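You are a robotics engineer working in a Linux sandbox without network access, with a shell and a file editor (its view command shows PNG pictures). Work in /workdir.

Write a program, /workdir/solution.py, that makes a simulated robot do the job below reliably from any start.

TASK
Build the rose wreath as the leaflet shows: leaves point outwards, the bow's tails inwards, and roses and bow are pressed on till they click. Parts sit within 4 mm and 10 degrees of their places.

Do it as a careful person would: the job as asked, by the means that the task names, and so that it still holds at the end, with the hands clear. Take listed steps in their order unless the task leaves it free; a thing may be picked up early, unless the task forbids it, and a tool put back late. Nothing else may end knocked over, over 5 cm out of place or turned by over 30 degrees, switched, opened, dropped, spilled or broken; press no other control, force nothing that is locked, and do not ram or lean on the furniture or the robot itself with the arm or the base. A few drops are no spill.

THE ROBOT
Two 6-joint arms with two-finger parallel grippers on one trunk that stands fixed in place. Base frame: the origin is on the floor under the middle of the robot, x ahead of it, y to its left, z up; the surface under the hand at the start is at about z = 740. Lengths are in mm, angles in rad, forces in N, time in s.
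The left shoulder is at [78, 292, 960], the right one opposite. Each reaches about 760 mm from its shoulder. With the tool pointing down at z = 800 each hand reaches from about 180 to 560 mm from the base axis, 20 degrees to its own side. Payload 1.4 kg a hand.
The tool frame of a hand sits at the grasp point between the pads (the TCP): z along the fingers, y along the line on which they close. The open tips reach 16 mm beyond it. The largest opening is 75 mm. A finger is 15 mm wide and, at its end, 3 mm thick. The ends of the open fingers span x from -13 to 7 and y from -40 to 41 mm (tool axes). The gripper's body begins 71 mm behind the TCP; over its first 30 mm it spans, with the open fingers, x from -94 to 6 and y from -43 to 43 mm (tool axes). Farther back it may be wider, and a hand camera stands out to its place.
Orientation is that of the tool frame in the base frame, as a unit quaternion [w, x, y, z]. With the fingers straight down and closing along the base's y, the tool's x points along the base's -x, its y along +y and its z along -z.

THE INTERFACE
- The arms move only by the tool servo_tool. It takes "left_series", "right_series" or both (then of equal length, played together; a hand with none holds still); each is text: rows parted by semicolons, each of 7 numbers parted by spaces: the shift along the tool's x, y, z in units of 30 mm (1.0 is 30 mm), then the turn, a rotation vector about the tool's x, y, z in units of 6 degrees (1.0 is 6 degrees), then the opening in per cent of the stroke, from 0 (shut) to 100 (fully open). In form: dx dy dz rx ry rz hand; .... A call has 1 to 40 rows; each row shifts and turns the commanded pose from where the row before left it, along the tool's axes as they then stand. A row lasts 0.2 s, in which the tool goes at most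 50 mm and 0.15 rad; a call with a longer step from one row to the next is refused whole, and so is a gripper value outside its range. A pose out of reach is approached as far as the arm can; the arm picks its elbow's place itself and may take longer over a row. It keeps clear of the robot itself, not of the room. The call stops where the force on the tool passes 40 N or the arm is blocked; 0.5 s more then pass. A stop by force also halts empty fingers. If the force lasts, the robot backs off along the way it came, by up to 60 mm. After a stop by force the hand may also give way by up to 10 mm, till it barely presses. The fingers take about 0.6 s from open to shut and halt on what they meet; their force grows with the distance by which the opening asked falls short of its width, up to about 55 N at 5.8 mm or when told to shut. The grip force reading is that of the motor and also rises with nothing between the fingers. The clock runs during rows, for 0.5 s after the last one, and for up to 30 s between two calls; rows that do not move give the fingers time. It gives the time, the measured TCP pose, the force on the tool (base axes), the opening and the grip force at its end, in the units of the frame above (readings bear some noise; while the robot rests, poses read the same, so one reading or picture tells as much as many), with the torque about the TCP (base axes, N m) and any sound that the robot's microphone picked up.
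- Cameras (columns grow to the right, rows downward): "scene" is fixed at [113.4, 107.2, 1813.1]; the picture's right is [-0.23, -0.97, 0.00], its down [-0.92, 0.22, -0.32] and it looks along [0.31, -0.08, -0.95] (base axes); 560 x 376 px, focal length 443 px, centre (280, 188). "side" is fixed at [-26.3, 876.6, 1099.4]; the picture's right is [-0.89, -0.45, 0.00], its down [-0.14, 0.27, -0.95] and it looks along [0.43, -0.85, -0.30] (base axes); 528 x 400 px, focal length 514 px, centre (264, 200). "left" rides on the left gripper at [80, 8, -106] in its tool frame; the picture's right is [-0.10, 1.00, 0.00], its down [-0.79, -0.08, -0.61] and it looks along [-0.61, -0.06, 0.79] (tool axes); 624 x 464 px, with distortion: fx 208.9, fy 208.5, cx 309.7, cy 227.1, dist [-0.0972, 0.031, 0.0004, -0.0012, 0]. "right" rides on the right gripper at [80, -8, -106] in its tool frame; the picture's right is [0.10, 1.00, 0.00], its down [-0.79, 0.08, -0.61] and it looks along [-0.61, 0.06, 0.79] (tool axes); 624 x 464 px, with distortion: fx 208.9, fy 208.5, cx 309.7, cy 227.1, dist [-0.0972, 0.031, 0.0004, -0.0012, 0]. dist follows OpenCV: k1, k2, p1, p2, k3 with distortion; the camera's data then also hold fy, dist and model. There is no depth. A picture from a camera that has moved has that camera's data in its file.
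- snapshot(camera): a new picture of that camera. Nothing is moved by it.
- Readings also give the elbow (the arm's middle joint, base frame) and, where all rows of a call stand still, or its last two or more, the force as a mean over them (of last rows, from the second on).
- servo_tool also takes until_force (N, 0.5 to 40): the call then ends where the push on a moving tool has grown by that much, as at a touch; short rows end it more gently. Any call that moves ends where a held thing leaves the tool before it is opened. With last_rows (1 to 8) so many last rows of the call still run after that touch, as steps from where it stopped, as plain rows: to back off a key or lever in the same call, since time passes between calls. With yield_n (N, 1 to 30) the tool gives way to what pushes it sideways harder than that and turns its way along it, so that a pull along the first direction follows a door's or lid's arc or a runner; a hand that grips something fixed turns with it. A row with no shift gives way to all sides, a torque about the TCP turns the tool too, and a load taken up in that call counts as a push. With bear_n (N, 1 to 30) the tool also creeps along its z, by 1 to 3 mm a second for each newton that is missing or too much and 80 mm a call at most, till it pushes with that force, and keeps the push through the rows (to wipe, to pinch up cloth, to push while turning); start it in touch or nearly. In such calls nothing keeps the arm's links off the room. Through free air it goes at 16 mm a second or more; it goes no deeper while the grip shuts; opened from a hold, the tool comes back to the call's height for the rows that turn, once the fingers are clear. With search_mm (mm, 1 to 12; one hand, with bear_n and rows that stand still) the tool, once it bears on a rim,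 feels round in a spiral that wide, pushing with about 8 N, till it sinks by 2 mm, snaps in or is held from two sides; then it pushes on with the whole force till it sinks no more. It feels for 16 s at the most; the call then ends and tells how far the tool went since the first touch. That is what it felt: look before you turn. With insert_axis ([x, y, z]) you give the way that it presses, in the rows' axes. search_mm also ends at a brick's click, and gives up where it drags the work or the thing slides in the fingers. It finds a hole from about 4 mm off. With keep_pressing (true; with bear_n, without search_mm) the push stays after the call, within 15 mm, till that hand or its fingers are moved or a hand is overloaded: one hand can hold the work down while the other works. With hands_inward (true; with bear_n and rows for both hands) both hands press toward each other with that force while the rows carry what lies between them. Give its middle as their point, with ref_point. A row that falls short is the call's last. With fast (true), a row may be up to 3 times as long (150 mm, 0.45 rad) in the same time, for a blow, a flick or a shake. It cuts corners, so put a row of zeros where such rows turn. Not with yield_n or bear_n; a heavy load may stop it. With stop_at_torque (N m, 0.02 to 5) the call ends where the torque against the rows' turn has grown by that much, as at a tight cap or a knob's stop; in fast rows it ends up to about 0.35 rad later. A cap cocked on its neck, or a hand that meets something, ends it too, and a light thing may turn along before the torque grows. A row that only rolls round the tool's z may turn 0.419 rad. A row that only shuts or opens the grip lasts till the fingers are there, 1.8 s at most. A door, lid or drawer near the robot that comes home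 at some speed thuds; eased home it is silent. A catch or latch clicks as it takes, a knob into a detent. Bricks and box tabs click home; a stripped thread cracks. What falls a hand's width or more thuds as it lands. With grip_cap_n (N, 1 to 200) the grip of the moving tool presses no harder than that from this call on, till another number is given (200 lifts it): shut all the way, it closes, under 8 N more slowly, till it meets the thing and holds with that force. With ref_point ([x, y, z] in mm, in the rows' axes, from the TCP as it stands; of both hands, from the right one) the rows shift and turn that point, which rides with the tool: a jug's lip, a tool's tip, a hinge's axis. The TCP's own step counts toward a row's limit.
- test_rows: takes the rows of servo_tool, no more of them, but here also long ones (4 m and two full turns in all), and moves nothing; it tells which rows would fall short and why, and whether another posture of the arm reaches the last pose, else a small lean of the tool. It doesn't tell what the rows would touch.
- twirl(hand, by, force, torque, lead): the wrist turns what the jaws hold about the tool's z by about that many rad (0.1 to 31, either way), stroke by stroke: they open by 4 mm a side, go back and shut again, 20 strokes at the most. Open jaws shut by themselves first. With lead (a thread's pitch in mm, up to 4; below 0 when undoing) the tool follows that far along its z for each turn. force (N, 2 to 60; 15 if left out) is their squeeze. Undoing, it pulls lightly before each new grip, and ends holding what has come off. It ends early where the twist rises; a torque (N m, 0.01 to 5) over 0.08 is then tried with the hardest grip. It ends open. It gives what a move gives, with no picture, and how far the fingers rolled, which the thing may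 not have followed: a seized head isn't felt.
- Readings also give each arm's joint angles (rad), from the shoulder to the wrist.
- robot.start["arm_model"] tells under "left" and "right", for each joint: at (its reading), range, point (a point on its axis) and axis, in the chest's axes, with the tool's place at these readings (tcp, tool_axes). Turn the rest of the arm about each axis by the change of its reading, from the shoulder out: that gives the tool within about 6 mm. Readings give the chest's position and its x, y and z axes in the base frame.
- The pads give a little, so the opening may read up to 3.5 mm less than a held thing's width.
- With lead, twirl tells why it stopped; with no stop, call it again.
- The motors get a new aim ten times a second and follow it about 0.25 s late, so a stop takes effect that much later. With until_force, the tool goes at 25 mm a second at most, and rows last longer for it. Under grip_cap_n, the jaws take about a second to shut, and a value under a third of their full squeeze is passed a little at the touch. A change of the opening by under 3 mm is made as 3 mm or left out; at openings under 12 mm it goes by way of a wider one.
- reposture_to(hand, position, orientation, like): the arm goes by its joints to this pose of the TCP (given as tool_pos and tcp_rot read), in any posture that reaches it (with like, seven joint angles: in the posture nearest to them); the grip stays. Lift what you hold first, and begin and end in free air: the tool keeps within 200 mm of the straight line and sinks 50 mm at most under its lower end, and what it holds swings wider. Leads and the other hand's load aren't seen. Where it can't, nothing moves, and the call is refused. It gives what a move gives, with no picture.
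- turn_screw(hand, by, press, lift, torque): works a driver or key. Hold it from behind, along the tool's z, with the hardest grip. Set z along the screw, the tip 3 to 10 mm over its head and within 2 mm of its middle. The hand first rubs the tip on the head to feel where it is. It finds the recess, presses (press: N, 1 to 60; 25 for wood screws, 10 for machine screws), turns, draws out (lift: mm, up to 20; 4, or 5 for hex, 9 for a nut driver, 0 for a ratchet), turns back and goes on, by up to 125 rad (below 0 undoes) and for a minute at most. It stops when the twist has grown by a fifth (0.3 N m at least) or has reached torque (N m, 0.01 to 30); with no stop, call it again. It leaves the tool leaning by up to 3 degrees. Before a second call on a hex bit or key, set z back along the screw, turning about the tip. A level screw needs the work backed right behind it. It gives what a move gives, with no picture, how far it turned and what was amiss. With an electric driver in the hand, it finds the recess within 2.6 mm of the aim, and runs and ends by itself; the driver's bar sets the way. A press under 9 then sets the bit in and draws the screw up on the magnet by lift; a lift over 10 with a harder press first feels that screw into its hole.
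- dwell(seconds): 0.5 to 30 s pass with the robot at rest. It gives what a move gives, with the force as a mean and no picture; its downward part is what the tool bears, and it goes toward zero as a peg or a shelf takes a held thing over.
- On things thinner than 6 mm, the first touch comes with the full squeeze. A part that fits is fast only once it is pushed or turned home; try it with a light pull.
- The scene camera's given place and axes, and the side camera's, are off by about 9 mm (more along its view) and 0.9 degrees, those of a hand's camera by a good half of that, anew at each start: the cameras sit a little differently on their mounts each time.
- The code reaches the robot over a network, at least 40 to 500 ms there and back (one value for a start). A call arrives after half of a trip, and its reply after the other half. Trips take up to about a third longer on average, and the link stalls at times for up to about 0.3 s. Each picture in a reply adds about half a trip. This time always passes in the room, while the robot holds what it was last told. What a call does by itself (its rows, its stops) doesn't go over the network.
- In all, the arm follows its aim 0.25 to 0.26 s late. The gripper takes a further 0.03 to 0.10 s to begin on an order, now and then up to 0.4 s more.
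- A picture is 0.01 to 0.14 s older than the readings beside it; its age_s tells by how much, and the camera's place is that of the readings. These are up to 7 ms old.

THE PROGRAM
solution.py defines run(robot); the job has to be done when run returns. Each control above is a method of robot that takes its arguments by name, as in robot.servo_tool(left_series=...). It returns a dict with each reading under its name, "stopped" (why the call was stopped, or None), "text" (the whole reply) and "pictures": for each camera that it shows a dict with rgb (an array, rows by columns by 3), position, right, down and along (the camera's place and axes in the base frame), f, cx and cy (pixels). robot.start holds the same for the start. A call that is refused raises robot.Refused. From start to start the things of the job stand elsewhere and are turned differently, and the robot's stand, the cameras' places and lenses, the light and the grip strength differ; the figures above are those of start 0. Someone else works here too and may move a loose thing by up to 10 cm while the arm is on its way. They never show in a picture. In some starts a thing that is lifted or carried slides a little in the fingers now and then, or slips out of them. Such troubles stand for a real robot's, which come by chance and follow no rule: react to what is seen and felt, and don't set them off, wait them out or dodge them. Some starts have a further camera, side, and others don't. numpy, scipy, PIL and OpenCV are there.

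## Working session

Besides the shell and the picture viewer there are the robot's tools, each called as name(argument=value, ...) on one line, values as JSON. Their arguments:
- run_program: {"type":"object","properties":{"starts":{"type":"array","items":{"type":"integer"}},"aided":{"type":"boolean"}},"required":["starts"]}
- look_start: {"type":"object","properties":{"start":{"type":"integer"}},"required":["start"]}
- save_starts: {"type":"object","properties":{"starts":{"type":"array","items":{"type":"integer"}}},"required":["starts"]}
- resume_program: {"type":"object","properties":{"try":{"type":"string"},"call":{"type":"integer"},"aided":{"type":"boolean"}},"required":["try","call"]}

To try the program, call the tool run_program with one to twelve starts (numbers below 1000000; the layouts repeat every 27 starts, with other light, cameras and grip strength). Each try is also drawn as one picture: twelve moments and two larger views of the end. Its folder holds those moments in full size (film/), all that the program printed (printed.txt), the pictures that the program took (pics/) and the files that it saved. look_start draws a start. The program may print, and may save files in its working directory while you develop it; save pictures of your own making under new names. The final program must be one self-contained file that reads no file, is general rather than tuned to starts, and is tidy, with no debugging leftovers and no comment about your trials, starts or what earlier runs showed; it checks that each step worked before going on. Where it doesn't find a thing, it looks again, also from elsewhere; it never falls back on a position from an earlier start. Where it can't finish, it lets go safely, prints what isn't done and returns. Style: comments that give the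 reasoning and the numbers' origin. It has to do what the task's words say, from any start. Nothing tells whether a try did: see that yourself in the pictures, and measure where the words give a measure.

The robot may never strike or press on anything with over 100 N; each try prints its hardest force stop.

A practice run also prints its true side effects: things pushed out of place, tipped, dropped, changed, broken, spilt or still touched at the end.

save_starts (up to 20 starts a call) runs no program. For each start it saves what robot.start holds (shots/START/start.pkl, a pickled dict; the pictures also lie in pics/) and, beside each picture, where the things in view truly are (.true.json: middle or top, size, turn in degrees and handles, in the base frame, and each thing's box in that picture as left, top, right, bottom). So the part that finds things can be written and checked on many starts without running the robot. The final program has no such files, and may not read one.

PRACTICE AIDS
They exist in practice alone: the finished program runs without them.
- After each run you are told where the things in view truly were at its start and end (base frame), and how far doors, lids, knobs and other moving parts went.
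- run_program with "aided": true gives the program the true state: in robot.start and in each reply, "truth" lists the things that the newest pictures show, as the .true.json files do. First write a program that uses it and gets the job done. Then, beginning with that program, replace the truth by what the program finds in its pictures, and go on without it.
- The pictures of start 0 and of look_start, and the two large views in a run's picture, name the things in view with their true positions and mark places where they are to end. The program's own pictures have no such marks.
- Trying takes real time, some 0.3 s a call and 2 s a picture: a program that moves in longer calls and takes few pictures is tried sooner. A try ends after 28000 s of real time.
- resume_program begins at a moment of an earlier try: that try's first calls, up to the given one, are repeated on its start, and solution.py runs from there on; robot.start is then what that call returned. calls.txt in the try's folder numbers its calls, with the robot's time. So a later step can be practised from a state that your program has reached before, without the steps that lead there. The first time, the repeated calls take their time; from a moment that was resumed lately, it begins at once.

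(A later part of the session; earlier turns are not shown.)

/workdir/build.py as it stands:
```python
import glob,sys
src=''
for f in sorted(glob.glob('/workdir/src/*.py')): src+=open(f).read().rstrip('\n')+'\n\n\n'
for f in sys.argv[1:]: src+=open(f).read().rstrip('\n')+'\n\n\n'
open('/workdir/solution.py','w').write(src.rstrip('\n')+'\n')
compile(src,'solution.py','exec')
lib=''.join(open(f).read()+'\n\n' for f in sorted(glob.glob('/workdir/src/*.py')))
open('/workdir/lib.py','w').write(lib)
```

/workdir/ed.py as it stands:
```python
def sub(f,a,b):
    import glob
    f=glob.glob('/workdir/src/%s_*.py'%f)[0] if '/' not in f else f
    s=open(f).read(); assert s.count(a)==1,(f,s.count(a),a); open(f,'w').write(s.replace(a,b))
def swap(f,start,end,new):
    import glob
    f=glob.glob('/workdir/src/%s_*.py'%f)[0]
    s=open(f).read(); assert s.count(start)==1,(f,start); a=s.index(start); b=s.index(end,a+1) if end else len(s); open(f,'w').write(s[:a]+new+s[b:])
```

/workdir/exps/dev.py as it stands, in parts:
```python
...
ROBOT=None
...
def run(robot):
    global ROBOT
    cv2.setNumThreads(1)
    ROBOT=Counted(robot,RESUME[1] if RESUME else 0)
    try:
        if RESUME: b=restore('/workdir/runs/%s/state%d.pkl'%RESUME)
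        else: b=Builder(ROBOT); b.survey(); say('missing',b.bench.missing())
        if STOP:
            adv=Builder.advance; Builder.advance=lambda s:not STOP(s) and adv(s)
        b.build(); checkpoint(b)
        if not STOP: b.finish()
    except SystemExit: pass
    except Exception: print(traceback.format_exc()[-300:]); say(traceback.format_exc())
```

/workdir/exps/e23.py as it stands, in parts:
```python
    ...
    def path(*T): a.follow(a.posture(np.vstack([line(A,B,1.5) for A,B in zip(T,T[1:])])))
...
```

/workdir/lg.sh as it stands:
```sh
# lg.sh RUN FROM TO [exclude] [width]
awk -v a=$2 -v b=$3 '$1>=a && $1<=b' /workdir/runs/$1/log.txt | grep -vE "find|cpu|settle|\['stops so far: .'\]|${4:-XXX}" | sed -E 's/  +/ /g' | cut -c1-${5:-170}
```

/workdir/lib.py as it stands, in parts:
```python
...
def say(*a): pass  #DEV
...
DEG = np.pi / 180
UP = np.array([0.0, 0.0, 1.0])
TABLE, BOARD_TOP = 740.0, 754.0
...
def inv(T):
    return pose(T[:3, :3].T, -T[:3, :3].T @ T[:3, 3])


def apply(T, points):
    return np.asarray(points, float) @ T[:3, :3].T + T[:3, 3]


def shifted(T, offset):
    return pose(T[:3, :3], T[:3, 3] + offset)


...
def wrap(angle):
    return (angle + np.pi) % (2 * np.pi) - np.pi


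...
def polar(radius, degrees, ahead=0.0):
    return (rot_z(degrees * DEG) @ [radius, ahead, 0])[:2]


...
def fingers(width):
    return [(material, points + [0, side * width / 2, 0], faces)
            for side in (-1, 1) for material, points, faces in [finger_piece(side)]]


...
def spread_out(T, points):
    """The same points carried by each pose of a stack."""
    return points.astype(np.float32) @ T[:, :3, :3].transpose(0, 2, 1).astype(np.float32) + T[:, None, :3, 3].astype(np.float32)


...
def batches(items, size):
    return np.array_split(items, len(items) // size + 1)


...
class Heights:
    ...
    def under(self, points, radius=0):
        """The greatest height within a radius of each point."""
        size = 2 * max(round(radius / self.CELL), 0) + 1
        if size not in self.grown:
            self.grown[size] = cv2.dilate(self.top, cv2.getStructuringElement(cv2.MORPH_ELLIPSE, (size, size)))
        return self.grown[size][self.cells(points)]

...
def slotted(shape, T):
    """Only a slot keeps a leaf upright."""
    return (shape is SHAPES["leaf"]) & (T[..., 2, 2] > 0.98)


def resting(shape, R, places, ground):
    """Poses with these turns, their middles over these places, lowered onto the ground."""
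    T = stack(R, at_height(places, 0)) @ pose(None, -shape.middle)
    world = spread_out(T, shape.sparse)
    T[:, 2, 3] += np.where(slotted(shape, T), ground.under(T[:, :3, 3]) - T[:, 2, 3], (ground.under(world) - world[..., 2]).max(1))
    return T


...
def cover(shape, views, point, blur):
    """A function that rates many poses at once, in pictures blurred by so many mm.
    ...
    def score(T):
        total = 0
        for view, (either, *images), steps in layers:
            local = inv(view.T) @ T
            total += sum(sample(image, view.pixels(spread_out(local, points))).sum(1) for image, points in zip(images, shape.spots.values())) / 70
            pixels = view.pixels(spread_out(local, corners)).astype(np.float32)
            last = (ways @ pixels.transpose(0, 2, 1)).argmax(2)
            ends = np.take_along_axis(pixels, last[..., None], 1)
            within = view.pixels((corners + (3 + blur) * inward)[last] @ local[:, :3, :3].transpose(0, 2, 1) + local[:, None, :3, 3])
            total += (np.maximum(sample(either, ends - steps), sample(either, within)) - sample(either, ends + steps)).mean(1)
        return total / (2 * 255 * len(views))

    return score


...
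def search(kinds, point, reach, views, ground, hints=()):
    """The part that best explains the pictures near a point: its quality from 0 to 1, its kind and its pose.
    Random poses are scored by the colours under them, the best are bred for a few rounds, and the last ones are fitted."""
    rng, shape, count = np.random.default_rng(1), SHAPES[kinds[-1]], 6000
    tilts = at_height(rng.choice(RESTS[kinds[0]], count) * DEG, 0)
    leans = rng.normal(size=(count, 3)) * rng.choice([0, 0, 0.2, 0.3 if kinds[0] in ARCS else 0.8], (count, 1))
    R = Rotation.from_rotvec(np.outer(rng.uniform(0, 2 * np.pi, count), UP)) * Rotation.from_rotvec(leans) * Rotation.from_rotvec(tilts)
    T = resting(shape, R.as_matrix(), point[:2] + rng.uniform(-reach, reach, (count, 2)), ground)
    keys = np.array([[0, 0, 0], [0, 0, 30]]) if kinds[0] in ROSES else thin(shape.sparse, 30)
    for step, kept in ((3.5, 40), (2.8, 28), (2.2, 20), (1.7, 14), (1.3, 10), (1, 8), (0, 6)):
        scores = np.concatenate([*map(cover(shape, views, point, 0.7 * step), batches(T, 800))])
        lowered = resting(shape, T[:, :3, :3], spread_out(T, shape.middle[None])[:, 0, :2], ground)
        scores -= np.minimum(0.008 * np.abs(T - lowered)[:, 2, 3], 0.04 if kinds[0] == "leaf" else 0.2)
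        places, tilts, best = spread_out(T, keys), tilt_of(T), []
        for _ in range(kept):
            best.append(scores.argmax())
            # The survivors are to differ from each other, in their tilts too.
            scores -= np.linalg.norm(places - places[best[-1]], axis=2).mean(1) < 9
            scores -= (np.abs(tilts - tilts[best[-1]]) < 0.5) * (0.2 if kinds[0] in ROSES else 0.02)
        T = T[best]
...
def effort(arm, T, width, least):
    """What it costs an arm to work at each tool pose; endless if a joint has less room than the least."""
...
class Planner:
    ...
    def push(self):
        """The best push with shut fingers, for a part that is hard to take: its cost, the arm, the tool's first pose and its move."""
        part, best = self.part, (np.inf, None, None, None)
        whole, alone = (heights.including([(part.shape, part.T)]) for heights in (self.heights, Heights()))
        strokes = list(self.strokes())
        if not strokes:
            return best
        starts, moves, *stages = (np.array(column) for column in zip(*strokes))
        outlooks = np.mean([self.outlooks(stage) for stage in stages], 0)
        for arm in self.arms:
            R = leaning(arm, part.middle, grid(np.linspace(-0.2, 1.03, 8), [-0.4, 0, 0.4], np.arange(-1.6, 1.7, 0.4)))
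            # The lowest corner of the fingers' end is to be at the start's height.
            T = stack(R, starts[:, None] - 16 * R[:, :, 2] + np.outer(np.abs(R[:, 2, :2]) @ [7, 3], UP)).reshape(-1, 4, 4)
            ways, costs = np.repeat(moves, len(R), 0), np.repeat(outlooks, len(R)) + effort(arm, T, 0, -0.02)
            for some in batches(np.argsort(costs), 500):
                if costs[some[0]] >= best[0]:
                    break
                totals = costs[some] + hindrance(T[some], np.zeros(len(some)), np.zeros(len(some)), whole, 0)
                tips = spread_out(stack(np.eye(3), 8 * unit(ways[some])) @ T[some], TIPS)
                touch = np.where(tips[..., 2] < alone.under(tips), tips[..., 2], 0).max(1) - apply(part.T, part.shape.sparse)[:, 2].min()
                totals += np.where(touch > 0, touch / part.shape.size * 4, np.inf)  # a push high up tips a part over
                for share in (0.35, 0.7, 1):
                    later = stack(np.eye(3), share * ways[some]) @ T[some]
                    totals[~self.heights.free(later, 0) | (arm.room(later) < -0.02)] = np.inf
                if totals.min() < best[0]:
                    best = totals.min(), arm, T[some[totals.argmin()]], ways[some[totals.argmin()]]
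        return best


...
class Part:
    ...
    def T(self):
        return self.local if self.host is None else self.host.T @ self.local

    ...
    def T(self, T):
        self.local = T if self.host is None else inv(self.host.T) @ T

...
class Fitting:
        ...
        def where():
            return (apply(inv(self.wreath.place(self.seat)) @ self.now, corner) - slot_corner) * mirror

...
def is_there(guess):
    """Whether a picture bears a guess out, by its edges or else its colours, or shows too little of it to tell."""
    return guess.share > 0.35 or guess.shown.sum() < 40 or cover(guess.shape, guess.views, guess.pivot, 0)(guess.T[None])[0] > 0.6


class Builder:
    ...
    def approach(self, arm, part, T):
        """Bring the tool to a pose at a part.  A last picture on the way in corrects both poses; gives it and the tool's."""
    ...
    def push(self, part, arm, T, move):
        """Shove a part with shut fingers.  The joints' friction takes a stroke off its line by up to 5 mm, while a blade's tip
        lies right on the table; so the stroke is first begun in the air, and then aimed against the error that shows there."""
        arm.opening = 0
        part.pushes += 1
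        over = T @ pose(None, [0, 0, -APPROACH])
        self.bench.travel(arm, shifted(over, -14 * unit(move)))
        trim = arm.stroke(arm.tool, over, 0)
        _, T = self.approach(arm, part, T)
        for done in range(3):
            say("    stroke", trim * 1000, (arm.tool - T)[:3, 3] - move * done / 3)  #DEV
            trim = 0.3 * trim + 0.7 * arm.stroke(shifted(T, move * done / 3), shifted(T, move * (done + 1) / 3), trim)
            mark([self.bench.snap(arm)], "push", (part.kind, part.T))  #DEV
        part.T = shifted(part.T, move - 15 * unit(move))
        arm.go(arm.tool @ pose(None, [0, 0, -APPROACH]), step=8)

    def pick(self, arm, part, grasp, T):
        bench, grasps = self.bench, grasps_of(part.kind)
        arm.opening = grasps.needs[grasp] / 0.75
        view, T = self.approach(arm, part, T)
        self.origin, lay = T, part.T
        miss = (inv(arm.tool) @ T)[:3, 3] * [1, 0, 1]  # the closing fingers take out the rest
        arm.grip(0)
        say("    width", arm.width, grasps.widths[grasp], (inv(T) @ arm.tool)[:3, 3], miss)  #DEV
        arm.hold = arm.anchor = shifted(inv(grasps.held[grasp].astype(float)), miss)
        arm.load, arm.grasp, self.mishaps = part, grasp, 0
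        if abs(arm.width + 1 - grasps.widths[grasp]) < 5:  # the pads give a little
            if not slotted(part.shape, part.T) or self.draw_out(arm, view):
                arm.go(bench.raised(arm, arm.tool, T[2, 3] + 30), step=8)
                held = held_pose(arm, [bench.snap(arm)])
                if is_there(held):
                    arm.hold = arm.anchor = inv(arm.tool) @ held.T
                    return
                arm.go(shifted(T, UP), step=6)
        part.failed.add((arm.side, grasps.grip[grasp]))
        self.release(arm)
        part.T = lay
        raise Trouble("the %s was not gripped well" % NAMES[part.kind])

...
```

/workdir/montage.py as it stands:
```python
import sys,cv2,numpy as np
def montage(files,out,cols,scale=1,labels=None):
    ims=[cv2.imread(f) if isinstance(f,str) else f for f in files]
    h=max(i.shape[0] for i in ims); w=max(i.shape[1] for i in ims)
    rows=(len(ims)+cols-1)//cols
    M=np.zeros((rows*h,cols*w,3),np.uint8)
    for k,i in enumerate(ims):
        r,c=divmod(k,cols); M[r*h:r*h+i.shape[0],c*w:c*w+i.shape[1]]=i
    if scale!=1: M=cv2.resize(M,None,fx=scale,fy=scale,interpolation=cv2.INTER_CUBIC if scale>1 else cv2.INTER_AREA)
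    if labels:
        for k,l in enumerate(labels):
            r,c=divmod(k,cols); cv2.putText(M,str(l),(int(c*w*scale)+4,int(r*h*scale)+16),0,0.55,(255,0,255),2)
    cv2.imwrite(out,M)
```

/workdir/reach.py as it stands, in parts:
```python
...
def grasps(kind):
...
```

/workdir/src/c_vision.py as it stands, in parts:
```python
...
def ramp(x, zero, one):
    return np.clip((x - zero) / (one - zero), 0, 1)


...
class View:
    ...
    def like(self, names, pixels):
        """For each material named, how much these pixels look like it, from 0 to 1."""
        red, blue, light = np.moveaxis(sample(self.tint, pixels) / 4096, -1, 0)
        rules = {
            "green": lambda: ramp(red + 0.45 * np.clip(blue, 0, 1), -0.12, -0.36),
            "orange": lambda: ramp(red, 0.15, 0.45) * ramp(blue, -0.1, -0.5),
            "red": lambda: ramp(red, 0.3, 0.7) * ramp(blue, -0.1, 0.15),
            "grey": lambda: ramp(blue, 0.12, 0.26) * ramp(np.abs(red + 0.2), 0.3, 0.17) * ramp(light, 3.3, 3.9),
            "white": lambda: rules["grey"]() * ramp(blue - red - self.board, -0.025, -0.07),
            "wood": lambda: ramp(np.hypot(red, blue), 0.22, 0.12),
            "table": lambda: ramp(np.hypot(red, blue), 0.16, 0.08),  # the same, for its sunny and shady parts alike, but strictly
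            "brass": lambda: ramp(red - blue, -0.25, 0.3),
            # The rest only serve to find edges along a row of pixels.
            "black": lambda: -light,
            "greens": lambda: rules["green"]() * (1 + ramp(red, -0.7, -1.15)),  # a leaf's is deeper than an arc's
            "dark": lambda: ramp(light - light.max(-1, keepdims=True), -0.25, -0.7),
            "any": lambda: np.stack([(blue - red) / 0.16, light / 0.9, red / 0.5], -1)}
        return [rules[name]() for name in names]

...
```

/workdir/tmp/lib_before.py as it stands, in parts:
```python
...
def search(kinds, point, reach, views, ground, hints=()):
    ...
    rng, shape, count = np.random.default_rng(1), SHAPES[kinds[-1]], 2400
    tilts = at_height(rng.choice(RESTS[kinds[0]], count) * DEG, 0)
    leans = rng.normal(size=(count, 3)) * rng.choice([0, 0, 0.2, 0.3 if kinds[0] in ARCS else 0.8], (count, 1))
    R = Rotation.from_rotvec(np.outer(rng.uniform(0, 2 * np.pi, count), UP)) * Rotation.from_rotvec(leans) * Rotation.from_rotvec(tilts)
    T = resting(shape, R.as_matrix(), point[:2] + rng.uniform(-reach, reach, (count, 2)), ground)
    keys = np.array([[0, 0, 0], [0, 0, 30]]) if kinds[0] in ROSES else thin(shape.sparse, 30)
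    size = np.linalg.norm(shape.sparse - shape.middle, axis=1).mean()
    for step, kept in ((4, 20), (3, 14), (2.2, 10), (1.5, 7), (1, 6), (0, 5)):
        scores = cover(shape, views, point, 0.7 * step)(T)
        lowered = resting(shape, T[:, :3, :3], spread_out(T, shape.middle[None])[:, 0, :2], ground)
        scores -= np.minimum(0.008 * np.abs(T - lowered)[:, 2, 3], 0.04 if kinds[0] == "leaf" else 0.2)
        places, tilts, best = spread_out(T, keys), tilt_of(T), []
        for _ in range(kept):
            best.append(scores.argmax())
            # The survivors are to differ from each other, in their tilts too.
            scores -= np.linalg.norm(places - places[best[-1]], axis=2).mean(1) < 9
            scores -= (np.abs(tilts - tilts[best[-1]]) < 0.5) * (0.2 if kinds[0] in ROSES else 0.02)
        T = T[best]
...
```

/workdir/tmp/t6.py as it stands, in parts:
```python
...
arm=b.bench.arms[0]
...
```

```bash
cd /workdir && export OMP_NUM_THREADS=1 && cat > tmp/e.py <<'E'
from ed import *
sub('fa','''    world = spread_out(T, shape.sparse)
    T[:, 2, 3] += np.where(slotted(shape, T), ground.under(T[:, :3, 3]) - T[:, 2, 3], (ground.under(world) - world[..., 2]).max(1))
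''','''    rises = [(ground.under(world) - world[..., 2]).max(1) for world in (spread_out(some, shape.sparse) for some in batches(T, 500))]
    T[:, 2, 3] += np.where(slotted(shape, T), ground.under(T[:, :3, 3]) - T[:, 2, 3], np.concatenate(rises))
''')
sub('fa','''        scores = np.concatenate([*map(cover(shape, views, point, 0.7 * step), batches(T, 800))])
''','''        scores = cover(shape, views, point, 0.7 * step)(T)
''')
sub('fa','''        return total / (2 * 255 * len(views))

    return score
''','''        return total / (2 * 255 * len(views))

    return lambda T: np.concatenate([score(some) for some in batches(T, 800)])
''')
E
python3 -c "import sys; sys.path.insert(0,'.'); exec(open('tmp/e.py').read())"; python3 build.py exps/dev.py exps/x.py; python3 tmp/t6.py | grep -E "recount|plan|push"; ./lg.sh 055_start7 444 625 "held|holds|width" 150; python3 seen.py 055_start7 260 450-470,478-500,510-527 6
```

```text
recount kept 24 peak 190 rss 356 33.2s
plan kept 7 peak 26 rss 333 0.5s
push kept 9 peak 121 rss 333 1.0s
plan rose kept 9 peak 87 rss 333 1.6s
 444 measure [0.9 0.1 0.7 1.8 2.4 0.1] [120. 152.] [181. 201.] ring 0.85 [0.9 0.2 0.2] [1.2 0.3 0.2] [0.6 0.3 0. ] [0.9 0.5 0.1]
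 444 FETCH leaf [ 639. -189. 740.9] tilt 34
 449 push 5.2 instead of inf right [ 650.1 -211.2 745.2] [14.6 20.3 0. ] [ 0.5 0.1 -0.9]
 456 before [ 1.1 -0.3 1.1] [113.] [185.] 0.73
 465 stroke [ -9.9 -6.8 14.1 -10.9 1.3 -1.6] [-0.2 0.3 -0.5]
 467 stroke [-7.9 -2. 1.2 -0.1 4.2 -1.4] [ 0.1 -2.6 -0.7]
 469 stroke [-7.1 0.4 -0.5 3.9 0.3 0.5] [ 2. -3. 1.9]
 472 FETCH leaf [ 646. -179.5 741.6] tilt 34
 477 push 4.9 instead of inf right [ 655.2 -209.5 745. ] [16. 19.2 0. ] [ 0.5 0.5 -0.7]
 484 before [ 0.9 -1. -0. ] [133.] [235.] 0.63
 496 stroke [-4.9 -0.2 0.1 -1.6 6.4 -0.3] [-1. -0.5 -1. ]
 498 stroke [-6.8 1.9 -1.5 4.6 3.3 -3.5] [ 1.8 -0.9 1.5]
 500 stroke [-7.2 5.1 -1.7 12.1 0. -5.1] [ 3.3 -2. 3. ]
 503 FETCH leaf [ 646.3 -178.1 742.9] tilt 34
 508 push 4.9 instead of inf right [ 655.4 -209.9 746.3] [16.2 19. 0. ] [ 0.6 0.1 -0.8]
 515 before [0.1 0.7 0.8] [134.] [227.] 0.60
 522 stroke [-0.9 0.5 -2.4 2.6 -5.3 1.3] [ 0.9 -0. 1. ]
 524 stroke [-1. -1.4 0.8 2.7 -4.3 1.7] [ 0.9 -1.5 0. ]
 526 stroke [-0.3 -3.5 7.3 -1.1 -5.9 2.1] [ 1.3 -2.5 0.8]
 529 FETCH leaf [ 645.7 -177.2 742.3] tilt 33
 534 SETBACK no grasp for the leaf
 534 FETCH leaf [ 645. -110.8 741.3] tilt 33
 538 push 3.3 instead of 17.8 right [ 671.5 -123. 745.9] [-1.8 24.9 0. ] [ 0.6 0.2 -0.8]
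 545 before [0.6 0.8 0.8] [155.] [225.] 0.82
 552 stroke [ 0.4 -0.1 5.4 -4.8 -2.2 -0.9] [ 0.1 -1. 0.3]
 554 stroke [ 0.2 -0. 3.2 -1.4 0.2 -0.1] [ 0.4 -0.6 -0.3]
 556 stroke [ 2.4 -1.6 8.7 -2.1 1.4 1.5] [ 2.6 -2.5 1.7]
 559 FETCH leaf [642.8 -99. 741.7] tilt 34
 582 SETBACK the leaf is not where it was
 582 FETCH leaf [ 637.6 -184.3 742.4] tilt 34
 588 push 4.8 instead of inf right [ 650.6 -209.3 745.3] [27.2 47.8 0. ] [ 0.4 0.5 -0.8]
 595 before [0. 0.2 1.1] [114.] [123.] 0.64
 607 stroke [ -1. 1.7 -10.5 7.1 -1.5 2.4] [0.4 0.5 1. ]
 609 stroke [-1.9 0.3 -2.7 4.9 -3. 0.7] [ 2.8 -0.7 2.7]
 611 stroke [-0.1 -2.2 -1.5 3.7 1.9 3.6] [-0.1 -1.8 -0.9]
 614 FETCH leaf [ 658.5 -149.9 742.1] tilt 34
 625 plan 10.2 right grip 3 cost 2.0 lean 42 room 0.06 at [ 641.9 -179.5 749.2]
```

View /workdir/tmp/seen.png

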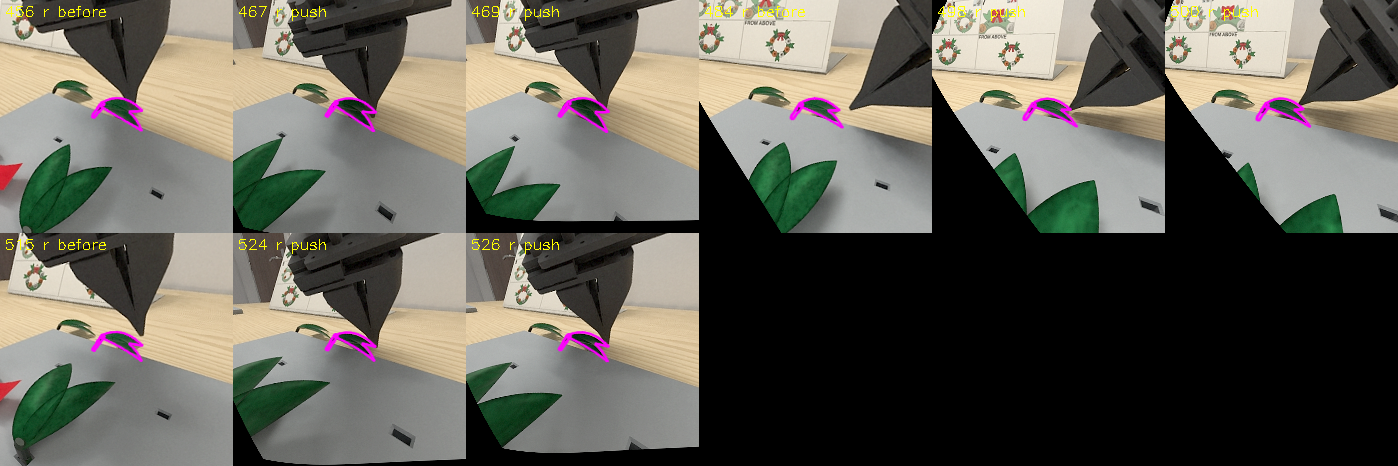

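```bash
cd /workdir && export OMP_NUM_THREADS=1 && ./lg.sh 055_start7 625 645 "XX" 150;./lg.sh 055_start7 882 906 "XX" 150; ./lg.sh 055_start7 225 275 "XX" 170; python3 seen.py 055_start7 260 625-644,878-912 6
```

```text
 625 plan 10.2 right grip 3 cost 2.0 lean 42 room 0.06 at [ 641.9 -179.5 749.2]
 628 before [-0. -0.4 0.3] [79.] [217.] 0.24
 642 width 3.0 3.0 [-0.1 1.4 -0.2] [-0.5 0. -0.2]
 644 held 10 [-2.4 -2.8 1.3 -1.2 7.3 2.2] [91.] [167.]
 644 BRING 6.7 seat None [451.6 290.5 778.6] lean 59 room 0.21
 882 plan 10.1 right grip 3 cost 2.0 lean 34 room 0.10 at [ 641.5 -103.5 748.8]
 885 before [0. 2.1 0.5] [117.] [188.] 0.40
 899 width 3.0 3.0 [ 0.3 -1.3 -0.1] [-0.7 0. 0.2]
 901 held 29 [-0. 0. -0. -0. 0. 0.] [0.] [61.]
 904 SETBACK the leaf was not gripped well
 904 FETCH leaf [ 641.5 -101.3 749.3] tilt 63
 226 measure [-0.1 0. 0.2 0.1 -0.1 -0. ] [156. 352.] [212. 441.] ring 0.86 [-0.5 0.7 0.1]
 226 off anchor [-0.1 0. 0.2 0.1 -0.1 -0.1] 0.3 False
 226 arc down -1 [-0.4 0.4] [-0.2 0.8 8.2] [ 0.3 -0.2 1.5]
 231 measure [-1.1 -0. -0.2 0.4 -0.1 -0. ] [221. 406.] [256. 458.] ring 0.85 [-0.6 -0.6 -0.1]
 231 holds plain 1 [ 0.5 0.6 -0. ] [-0.1 -0.4 0. ]
 231 FETCH plain [659.3 252.9 762.7] tilt 12
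 236 plan 20.3 left grip 1 cost 3.1 lean 43 room 0.09 at [658.7 254.3 762.6]
 239 before [ 0.6 -0.9 0.1] [330.] [388.] 0.94
 249 width 34.2 34.6 [ 0.6 -0. 0.5] [-1.2 -0. -0.6]
 251 held 0 [-1.7 0.7 1. -5.6 -5.6 -3. ] [296.] [343.]
 251 BRING 17.6 seat None [536.3 304.2 789. ] lean 33 room 0.60
 258 FETCH plain [531.4 289. 785.6] tilt 18
 263 plan 2.9 left grip 4 cost 1.6 lean 1 room 0.42 at [525. 287.9 765.7]
 265 before [ 0.4 -0.5 -0.2] [318.] [363.] 0.73
 272 width 33.2 34.6 [-1. -0.9 -1.1] [1. 0. 0.6]
 274 held 0 [-0.5 0.8 -0.5 0.3 -0.3 1.3] [204.] [241.]
 274 BRING 0.8 seat (3, 0) [446.1 -16.5 763.4] lean 0 room 0.16
```

View /workdir/tmp/seen.png

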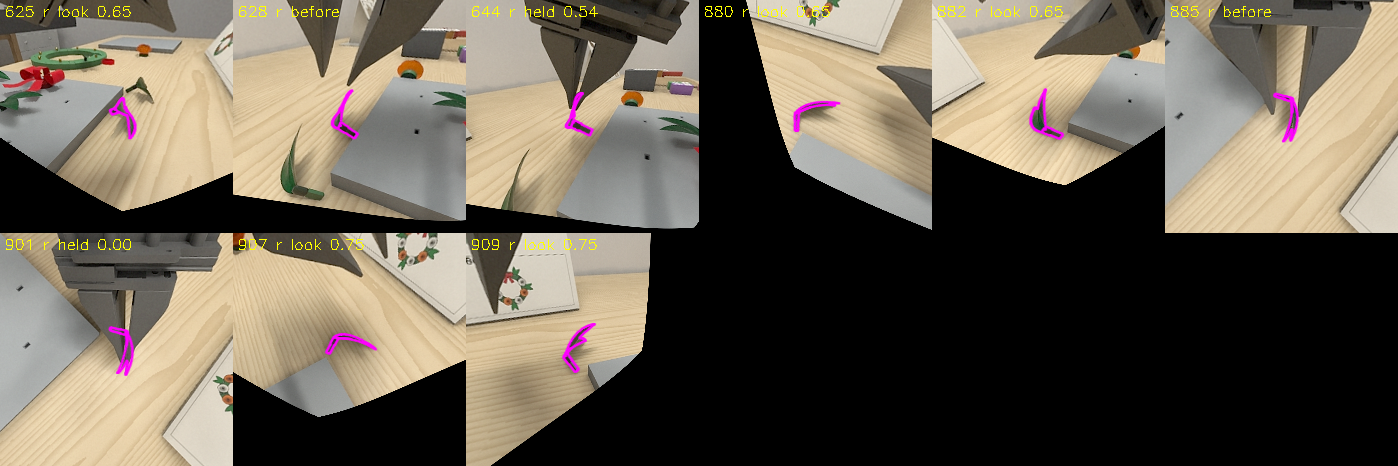

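```bash
cd /workdir && export OMP_NUM_THREADS=1 && cat > tmp/e.py <<'E'
from ed import *
sub('c','''        rules = {
            "green": lambda: ramp(red + 0.45 * np.clip(blue, 0, 1), -0.12, -0.36),
''','''        green = lambda: ramp(red + 0.45 * np.clip(blue, 0, 1), -0.12, -0.36)
        grey = lambda: ramp(blue, 0.12, 0.26) * ramp(np.abs(red + 0.2), 0.3, 0.17) * ramp(light, 3.3, 3.9)
        rules = {
            "green": green,
''')
sub('c','''            "grey": lambda: ramp(blue, 0.12, 0.26) * ramp(np.abs(red + 0.2), 0.3, 0.17) * ramp(light, 3.3, 3.9),
            "white": lambda: rules["grey"]() *''','''            "grey": grey,
            "white": lambda: grey() *''')
sub('c','rules["green"]()','green()')
sub('k','''                    arm.hold = arm.anchor = inv(arm.tool) @ held.T
                    return
''','''                    arm.hold = arm.anchor = inv(arm.tool) @ held.T
                if is_there(held) or arm.width > 1.5 and not grasps.fits[grasp]:  # held by one blade, a leaf may show edge on
                    return
''')
sub('k','''        _, T = self.approach(arm, part, T)
        for done''','''        _, T = self.approach(arm, part, T)
        # The tips brush the table with about 1 N, lest they pass over a blade; a board they would drag along.
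        T = shifted(T, -3.5 * UP * (self.bench.ground.under(apply(T, [0, 0, 16]) + np.outer(np.linspace(0, 1, 12), move), 8) < TABLE + 1).all())
        for done''')
sub('k','''        """Shove a part with shut fingers.  The joints' friction takes a stroke off its line by up to 5 mm, while a blade's tip
        lies right on the table; so the stroke is first begun in the air, and then aimed against the error that shows there."""''','''        """Shove a part with shut fingers.  The joints' friction takes a stroke off its line by up to 5 mm;
        so the stroke is first begun in the air, and then aimed against the error that shows there."""''')
sub('g','''            ways, costs = np.repeat(moves, len(R), 0), np.repeat(outlooks, len(R)) + effort(arm, T, 0, -0.02)''','''            ways, costs = np.repeat(moves, len(R), 0), np.repeat(outlooks, len(R)) + effort(arm, T, 0, -0.02)''')
E
python3 -c "import sys; sys.path.insert(0,'.'); exec(open('tmp/e.py').read())"; python3 build.py exps/dev.py exps/x.py; python3 tmp/t6.py | grep -E "views|map|recount|plan|push"; sed -n 175,335p src/c_vision.py
```

```text
views kept 51 peak 62 rss 155 0.6s
map kept 8 peak 66 rss 165 1.1s
recount kept 22 peak 57 rss 216 35.3s
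plan kept 7 peak 26 rss 189 0.5s
push kept 9 peak 121 rss 196 1.2s
plan rose kept 10 peak 87 rss 203 2.0s

    def corners(self):
        """The corners of the coloured faces, and from each the way into the thing."""
        corners = thin(self.vertices[np.unique(self.faces[self.painted])], 6)
        return corners, unit(np.array([self.surface[np.linalg.norm(self.surface - corner, axis=1) < 6].mean(0) - corner for corner in corners]))

    def spots(self):
        """For each coloured material, points spread evenly over its faces."""
        areas = self.areas * self.painted
        faces = np.searchsorted(np.cumsum(areas), (np.arange(70) + 0.5) / 70 * areas.sum())
        points = np.einsum("nk,nki->ni", np.random.default_rng(0).dirichlet([0.7] * 3, 70), self.vertices[self.faces[faces]])
        return {self.materials[m]: points[self.face_material[faces] == m] for m in np.unique(self.face_material[faces])}

    def draw(self, view, T, image, corner=(0, 0), scale=1.0, value=None):
        """Paint the shape, far faces first; a pixel gets its material's number, counted from 1."""
        local = apply(inv(view.T) @ T, self.vertices)
        pixels = np.clip((view.pixels(local) - corner) * scale * 16, -1e5, 1e5).round().astype(np.int32)[self.faces]
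        depth = np.linalg.norm(local, axis=1)[self.faces].mean(1)
        order = np.argsort(self.inlaid * 1000.0 - depth)
        for face in order[(local[:, 2] > 5)[self.faces[order]].all(1)]:
            cv2.fillConvexPoly(image, pixels[face], value or int(self.face_material[face]) + 1, cv2.LINE_8, 4)
        return image

    def outline(self, view, T):
        """Visible outline marks: their numbers, pixels, outward normals and materials."""
        to_camera = inv(view.T) @ T
        eye = inv(to_camera)[:3, 3]
        facing = (((eye - self.middles) * self.normals).sum(1) > 0)[self.mark_faces]
        chosen = np.flatnonzero((facing[:, 0] != facing[:, 1]) | (self.mark_faces[:, 0] == self.mark_faces[:, 1]))
        local = apply(to_camera, self.marks[chosen])
        pixels = view.pixels(local)
        seen = view.inside(pixels) & (local[:, 2] > 15)
        chosen, local, pixels = chosen[seen], local[seen], pixels[seen]
        if not len(chosen):
            return chosen, pixels, pixels, chosen
        faces = self.mark_faces[chosen, 0]
        tangents = self.tangents[chosen]
        along = unit(view.pixels(local + 0.1 * tangents @ to_camera[:3, :3].T) - pixels)
        normals = along[:, ::-1] * [1, -1]
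        inward = unit(self.middles[faces] - self.marks[chosen]) @ to_camera[:3, :3].T
        normals *= -np.sign(((view.pixels(local + 0.1 * inward) - pixels) * normals).sum(1))[:, None]
        materials = self.face_material[faces]
        if self.convex:
            return chosen, pixels, normals, materials
        corner, scale = pixels.min(0) - 4, 3.0
        image = self.draw(view, T, np.zeros(((pixels.max(0) + 4 - corner) * scale).astype(int)[::-1], np.uint8), corner, scale)
        inner, outer = (image[tuple(((pixels + step * normals - corner) * scale).round().astype(int).T[::-1])] for step in (-0.4, 1.0))
        seen = (inner == materials + 1) & (outer != inner)
        return chosen[seen], pixels[seen], normals[seen], materials[seen]


def find_edges(view, material, pixels, normals, reach):
    """Along each normal, the offset in pixels at which the material ends, and how clearly it does."""
    steps = np.arange(-reach - 3, reach + 3.01, 0.5)
    lines = pixels[:, None] + steps[:, None] * normals[:, None]
    values, = view.like([{"white": "any", "green": "greens"}.get(material, material)], lines)  # white hardly differs from a board
    total = np.cumsum(np.concatenate([0 * values[:, :1], values], 1), 1)
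    inner, outer = (total[:, 6:-7] - total[:, :-13]) / 6, (total[:, 13:] - total[:, 7:-6]) / 6
    drop = inner - outer if values.ndim == 2 else np.minimum(np.linalg.norm(inner - outer, axis=2), 1.2) * 0.8
    best = np.argmax(drop * np.exp(-0.5 * (steps[6:-6] / reach) ** 2), 1)
    rows = np.arange(len(best))
    offset, clear = steps[6:-6][best], drop[rows, best]
    # The exact edge is where the colours just inside and just outside are mixed half and half.
    across = np.arange(-2.5, 2.51, 0.5)
    for _ in range(2):
        colours = sample(view.rgb, pixels[:, None] + (offset[:, None] + across)[..., None] * normals[:, None])
        outside, deep, near = colours[:, -3:].mean(1), colours[:, :3].mean(1), colours[:, 2:5].mean(1)
        inside = np.where((((near - outside) ** 2 - (deep - outside) ** 2).sum(1) > 0)[:, None], near, deep)  # a stem is only two pixels wide
        contrast = ((inside - outside) ** 2).sum(1)
        mix = ((colours - outside[:, None]) * (inside - outside)[:, None]).sum(2) / np.maximum(contrast, 1)[:, None]
        offset = offset + np.clip(np.clip(mix[:, 2:-2], -0.1, 1.1).sum(1) * 0.5 - 1.75, -1, 1)
    found = pixels + offset[:, None] * normals
    free = view.shows(found, 3) & view.shows(pixels)
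    return offset, ramp(clear, 0.2, 0.55) * ramp(np.sqrt(contrast), 6, 25) * free, free


def match(view, shape, T, reach):
    """Compare a shape's outline with a picture.

    Gives for each mark its place, the gradient (pixels per mm) of its move along the normal, the offset to the
    edge found, that edge's clearness, the mark's length in pixels and whether nothing hides it."""
    chosen, pixels, normals, materials = shape.outline(view, T)
    offsets, clear, free = np.zeros(len(chosen)), np.zeros(len(chosen)), np.zeros(len(chosen), bool)
    for number in np.unique(materials):
        own = materials == number
        offsets[own], clear[own], free[own] = find_edges(view, shape.materials[number], pixels[own], normals[own], reach)
    points = apply(T, shape.marks[chosen])
    moves = (view.project(points + 0.05 * np.eye(3)[:, None]) - pixels) / 0.05
    lengths = np.linalg.norm(np.einsum("kni,nk->ni", moves, shape.tangents[chosen] @ T[:3, :3].T), axis=1) * shape.lengths[chosen]
    return points, (moves * normals).sum(2).T, offsets, clear, lengths, free


class Guess:
    """A shape's pose while it is being fitted, with the covariance of its move about a pivot away from the expected pose."""

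    def __init__(self, shape, T, spread, views=(), pivot=None, trust=None, expected=None):
        self.shape, self.T, self.stiffness = shape, T, np.linalg.inv(spread)
        self.expected = T if expected is None else expected
        self.pivot = apply(T, shape.middle) if pivot is None else pivot
        self.views, self.trust = [copy.copy(view) for view in views], trust
        self.met, self.shown = np.zeros((2, len(views)))  # outline in each picture, in pixels: on an edge, and in all

    @property
    def surprise(self):
        """How far it lies from the expected pose, in standard deviations."""
        move = twist(self.expected, self.T, self.pivot)
        return np.sqrt(move @ self.stiffness @ move)

    @property
    def share(self):
        return self.met.sum() / max(self.shown.sum(), 10)

    @property
    def best_share(self):
        """The same in the picture that shows the most of it; others may show it edge on, or against its own colour."""
        return self.met.max() / max(self.shown[self.met.argmax()], 10)


def fit(guesses, reaches, doubts=(), ties=()):
    """Move shapes till their outlines lie on the edges in their pictures, which all have in the same order.

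    With doubts, one covariance for each picture, the cameras move too.  A tie is the numbers of two shapes with the same
    pivot, a frame on each and the covariance of the one in the other.  Gives what the pictures tell of the moves."""
    cameras = [Guess(None, view.T, doubt, pivot=view.T[:3, 3]) for view, doubt in zip(guesses[0].views, doubts)]
    unknowns = guesses + cameras
    places = np.arange(6 * len(unknowns)).reshape(-1, 6)
    for reach in reaches:
        told, g = np.zeros((places.size, places.size)), np.zeros(places.size)
        for own, guess in zip(places, guesses):
            for number, view in enumerate(guess.views):
                points, moves, offsets, clear, lengths, free = match(view, guess.shape, guess.T, reach)
                lengths = np.minimum(lengths, 6) * (guess.trust(apply(inv(guess.T), points)) if guess.trust else 1)
                J, where = np.c_[moves, np.cross(points - guess.pivot, moves)], own
                if cameras:
                    J, where = np.c_[J, -moves, np.cross(moves, points - cameras[number].pivot)], np.r_[own, places[len(guesses) + number]]
                # Marks within some 20 pixels of each other err alike, hence the small weight of one pixel's length.
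                weights = 0.05 * lengths * clear / ((reach / 4) ** 2 + offsets ** 2)
                told[np.ix_(where, where)] += J.T @ (J * weights[:, None])
                g[where] += J.T @ (weights * offsets)
                guess.met[number], guess.shown[number] = lengths * clear @ np.exp(-0.5 * offsets ** 2), lengths @ free
        for i, j, first, second, play in ties:
            A, B, pivot = guesses[i].T @ first, guesses[j].T @ second, guesses[i].pivot
            weight, J = np.linalg.inv(freedoms(A, pivot) @ play @ freedoms(A, pivot).T), np.zeros((6, places.size))
            J[:, places[i]], J[:, places[j]] = np.eye(6), -np.eye(6)
            told, g = told + J.T @ weight @ J, g + J.T @ weight @ twist(A, B, pivot)
        g += np.concatenate([each.stiffness @ twist(each.T, each.expected, each.pivot) for each in unknowns])
        for each, move in zip(unknowns, np.linalg.solve(told + block_diag(*(each.stiffness for each in unknowns)), g)[places]):
            each.T = nudge(each.T, move, each.pivot)
        for guess in guesses:
            for view, camera in zip(guess.views, cameras):
                view.T = camera.T
    return told


def loose(shift, turn):
    """A covariance from the spreads of shift and turn, each one number or three."""
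    return np.diag(np.r_[np.ones(3) * shift, np.ones(3) * turn] ** 2)
```

```bash
cd /workdir && export OMP_NUM_THREADS=1 && cat >> exps/dev.py <<'E'
def verdict(things):
    """dev: judge the true end state; things = (name, centre, yaw)"""
    get=lambda n:[(np.array(c,float),y) for m,c,y in things if n in m]
    lo,pl,le,ro,bo=get('looped'),get('plain'),get('leaf'),get('rose'),get('bow'); bad=[]
    if [len(x) for x in (lo,pl,le,ro,bo)]!=[1,3,5,6,1]: return 'counts %s'%[len(x) for x in (lo,pl,le,ro,bo)]
    h=lo[0][1]+90; c=lo[0][0][:2]-polar(87,h); worst=[0,0]
    arcs={0:(c,h)}
    def near(name,items,p,z,yaw):
        q,y=min(items,key=lambda i:np.linalg.norm(i[0][:2]-p)); d=np.linalg.norm(q-np.r_[p,z]); a=0 if yaw is None else abs(wrap((y-yaw)*DEG))/DEG
        worst[0]=max(worst[0],d); worst[1]=max(worst[1],a)
        if d>3.5 or a>8 or abs(q[2]-z)>1.1: bad.append('%s %.1f/%.0f z%+.0f'%(name,d,a,q[2]-z))
        return q,y
    for k in (1,2,3):
        q,y=near('arc%d'%k,pl,c+polar(70,h+90*k),751,h+90*k-90); arcs[k]=(q[:2]-polar(70,y+90),y+90)
    for k,a in ((0,-28.2),(0,28.2),(1,0),(2,0),(3,0)): near('leaf%d'%k,le,arcs[k][0]+polar(109.3,arcs[k][1]+a),759,arcs[k][1]+a)
    for k in (1,2,3):
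        for a in (-23.1,23.1): near('rose%d'%k,ro,arcs[k][0]+polar(80,arcs[k][1]+a),770,None)
    near('bow',bo,c+polar(62,h),769,h-90)
    return ('BAD '+', '.join(bad[:5])+' (%d)'%len(bad)) if bad else 'GOOD %.1f mm %.0f deg'%tuple(worst)
def judge(b):
    if ROBOT.truth:
        ROBOT.snapshot(camera='scene'); v=verdict([(t['name'],t['centre'],t['yaw']) for t in ROBOT.truth if re.search('arc|leaf s|wreath rose|bow',t['name'])]); say('VERDICT',v); print(v)
E
sed -i 's/        if not STOP: b.finish()/        if not STOP: b.finish(); judge(b)/' exps/dev.py; python3 build.py exps/dev.py exps/x.py; cat > verd.py <<'E'
import sys,re
from lib import *
for line in sys.stdin:
    t=[(n,[float(x) for x in c.split(',')],float(y)) for n,c,y in re.findall(r'([a-z ]+) middle \[([^\]]*)\], turned (\S+) deg',line)]
    if t: print(verdict(t))
E
grep -c "def verdict" lib.py; python3 verd.py <<'E'
looped wreath arc middle [482.0, 56.0, 751.0], turned -90.0 degrees; plain wreath arc middle [394.0, -14.0, 751.0], turned -179.0 degrees; plain wreath arc middle [396.0, 126.0, 751.0], turned 1.0 degrees; plain wreath arc middle [325.0, 56.0, 751.0], turned 90.0 degrees; leaf sprig middle [285.0, 54.0, 759.0], turned -180.0 degrees; leaf sprig middle [393.0, 165.0, 759.0], turned 91.0 degrees; leaf sprig middle [492.0, 6.0, 759.0], turned -28.0 degrees; leaf sprig middle [396.0, -53.0, 759.0], turned -89.0 degrees; leaf sprig middle [491.0, 109.0, 759.0], turned 28.0 degrees; wreath rose middle [425.0, 131.0, 770.0], turned -122.0 degrees; wreath rose middle [364.0, -18.0, 770.0], turned 19.0 degrees; wreath rose middle [320.0, 86.0, 770.0], turned -81.0 degrees; wreath rose middle [363.0, 129.0, 770.0], turned -120.0 degrees; wreath rose middle [426.0, -18.0, 770.0], turned 10.0 degrees; wreath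 rose middle [321.0, 23.0, 770.0], turned -141.0 degrees; satin bow middle [457.0, 56.0, 769.0], turned -88.0 degrees
E
cat build.py; rm -rf runs/0[0-3]*_start*/pics runs/04[0-7]*/pics
```

```text
0
import glob,sys
src=''
for f in sorted(glob.glob('/workdir/src/*.py')): src+=open(f).read().rstrip('\n')+'\n\n\n'
for f in sys.argv[1:]: src+=open(f).read().rstrip('\n')+'\n\n\n'
open('/workdir/solution.py','w').write(src.rstrip('\n')+'\n')
compile(src,'solution.py','exec')
lib=''.join(open(f).read()+'\n\n' for f in sorted(glob.glob('/workdir/src/*.py')))
open('/workdir/lib.py','w').write(lib)
Traceback (most recent call last):
  File "/workdir/verd.py", line 5, in <module>
    if t: print(verdict(t))
                ^^^^^^^
NameError: name 'verdict' is not defined
```

```bash
cd /workdir && export OMP_NUM_THREADS=1 && sed -i "s/^from lib import \*/from lib import *\nexec(open('\/workdir\/exps\/dev.py').read())/" verd.py && python3 verd.py <<'E'
looped wreath arc middle [482.0, 56.0, 751.0], turned -90.0 degrees; plain wreath arc middle [394.0, -14.0, 751.0], turned -179.0 degrees; plain wreath arc middle [396.0, 126.0, 751.0], turned 1.0 degrees; plain wreath arc middle [325.0, 56.0, 751.0], turned 90.0 degrees; leaf sprig middle [285.0, 54.0, 759.0], turned -180.0 degrees; leaf sprig middle [393.0, 165.0, 759.0], turned 91.0 degrees; leaf sprig middle [492.0, 6.0, 759.0], turned -28.0 degrees; leaf sprig middle [396.0, -53.0, 759.0], turned -89.0 degrees; leaf sprig middle [491.0, 109.0, 759.0], turned 28.0 degrees; wreath rose middle [425.0, 131.0, 770.0], turned -122.0 degrees; wreath rose middle [364.0, -18.0, 770.0], turned 19.0 degrees; wreath rose middle [320.0, 86.0, 770.0], turned -81.0 degrees; wreath rose middle [363.0, 129.0, 770.0], turned -120.0 degrees; wreath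 rose middle [426.0, -18.0, 770.0], turned 10.0 degrees; wreath rose middle [321.0, 23.0, 770.0], turned -141.0 degrees; satin bow middle [457.0, 56.0, 769.0], turned -88.0 degrees
E
(while true; do free -m | awk '/Mem/{print $3}'; sleep 10; done > tmp/mem.log 2>&1 &) ; sleep 1
```

```text
GOOD 2.5 mm 2 deg
```

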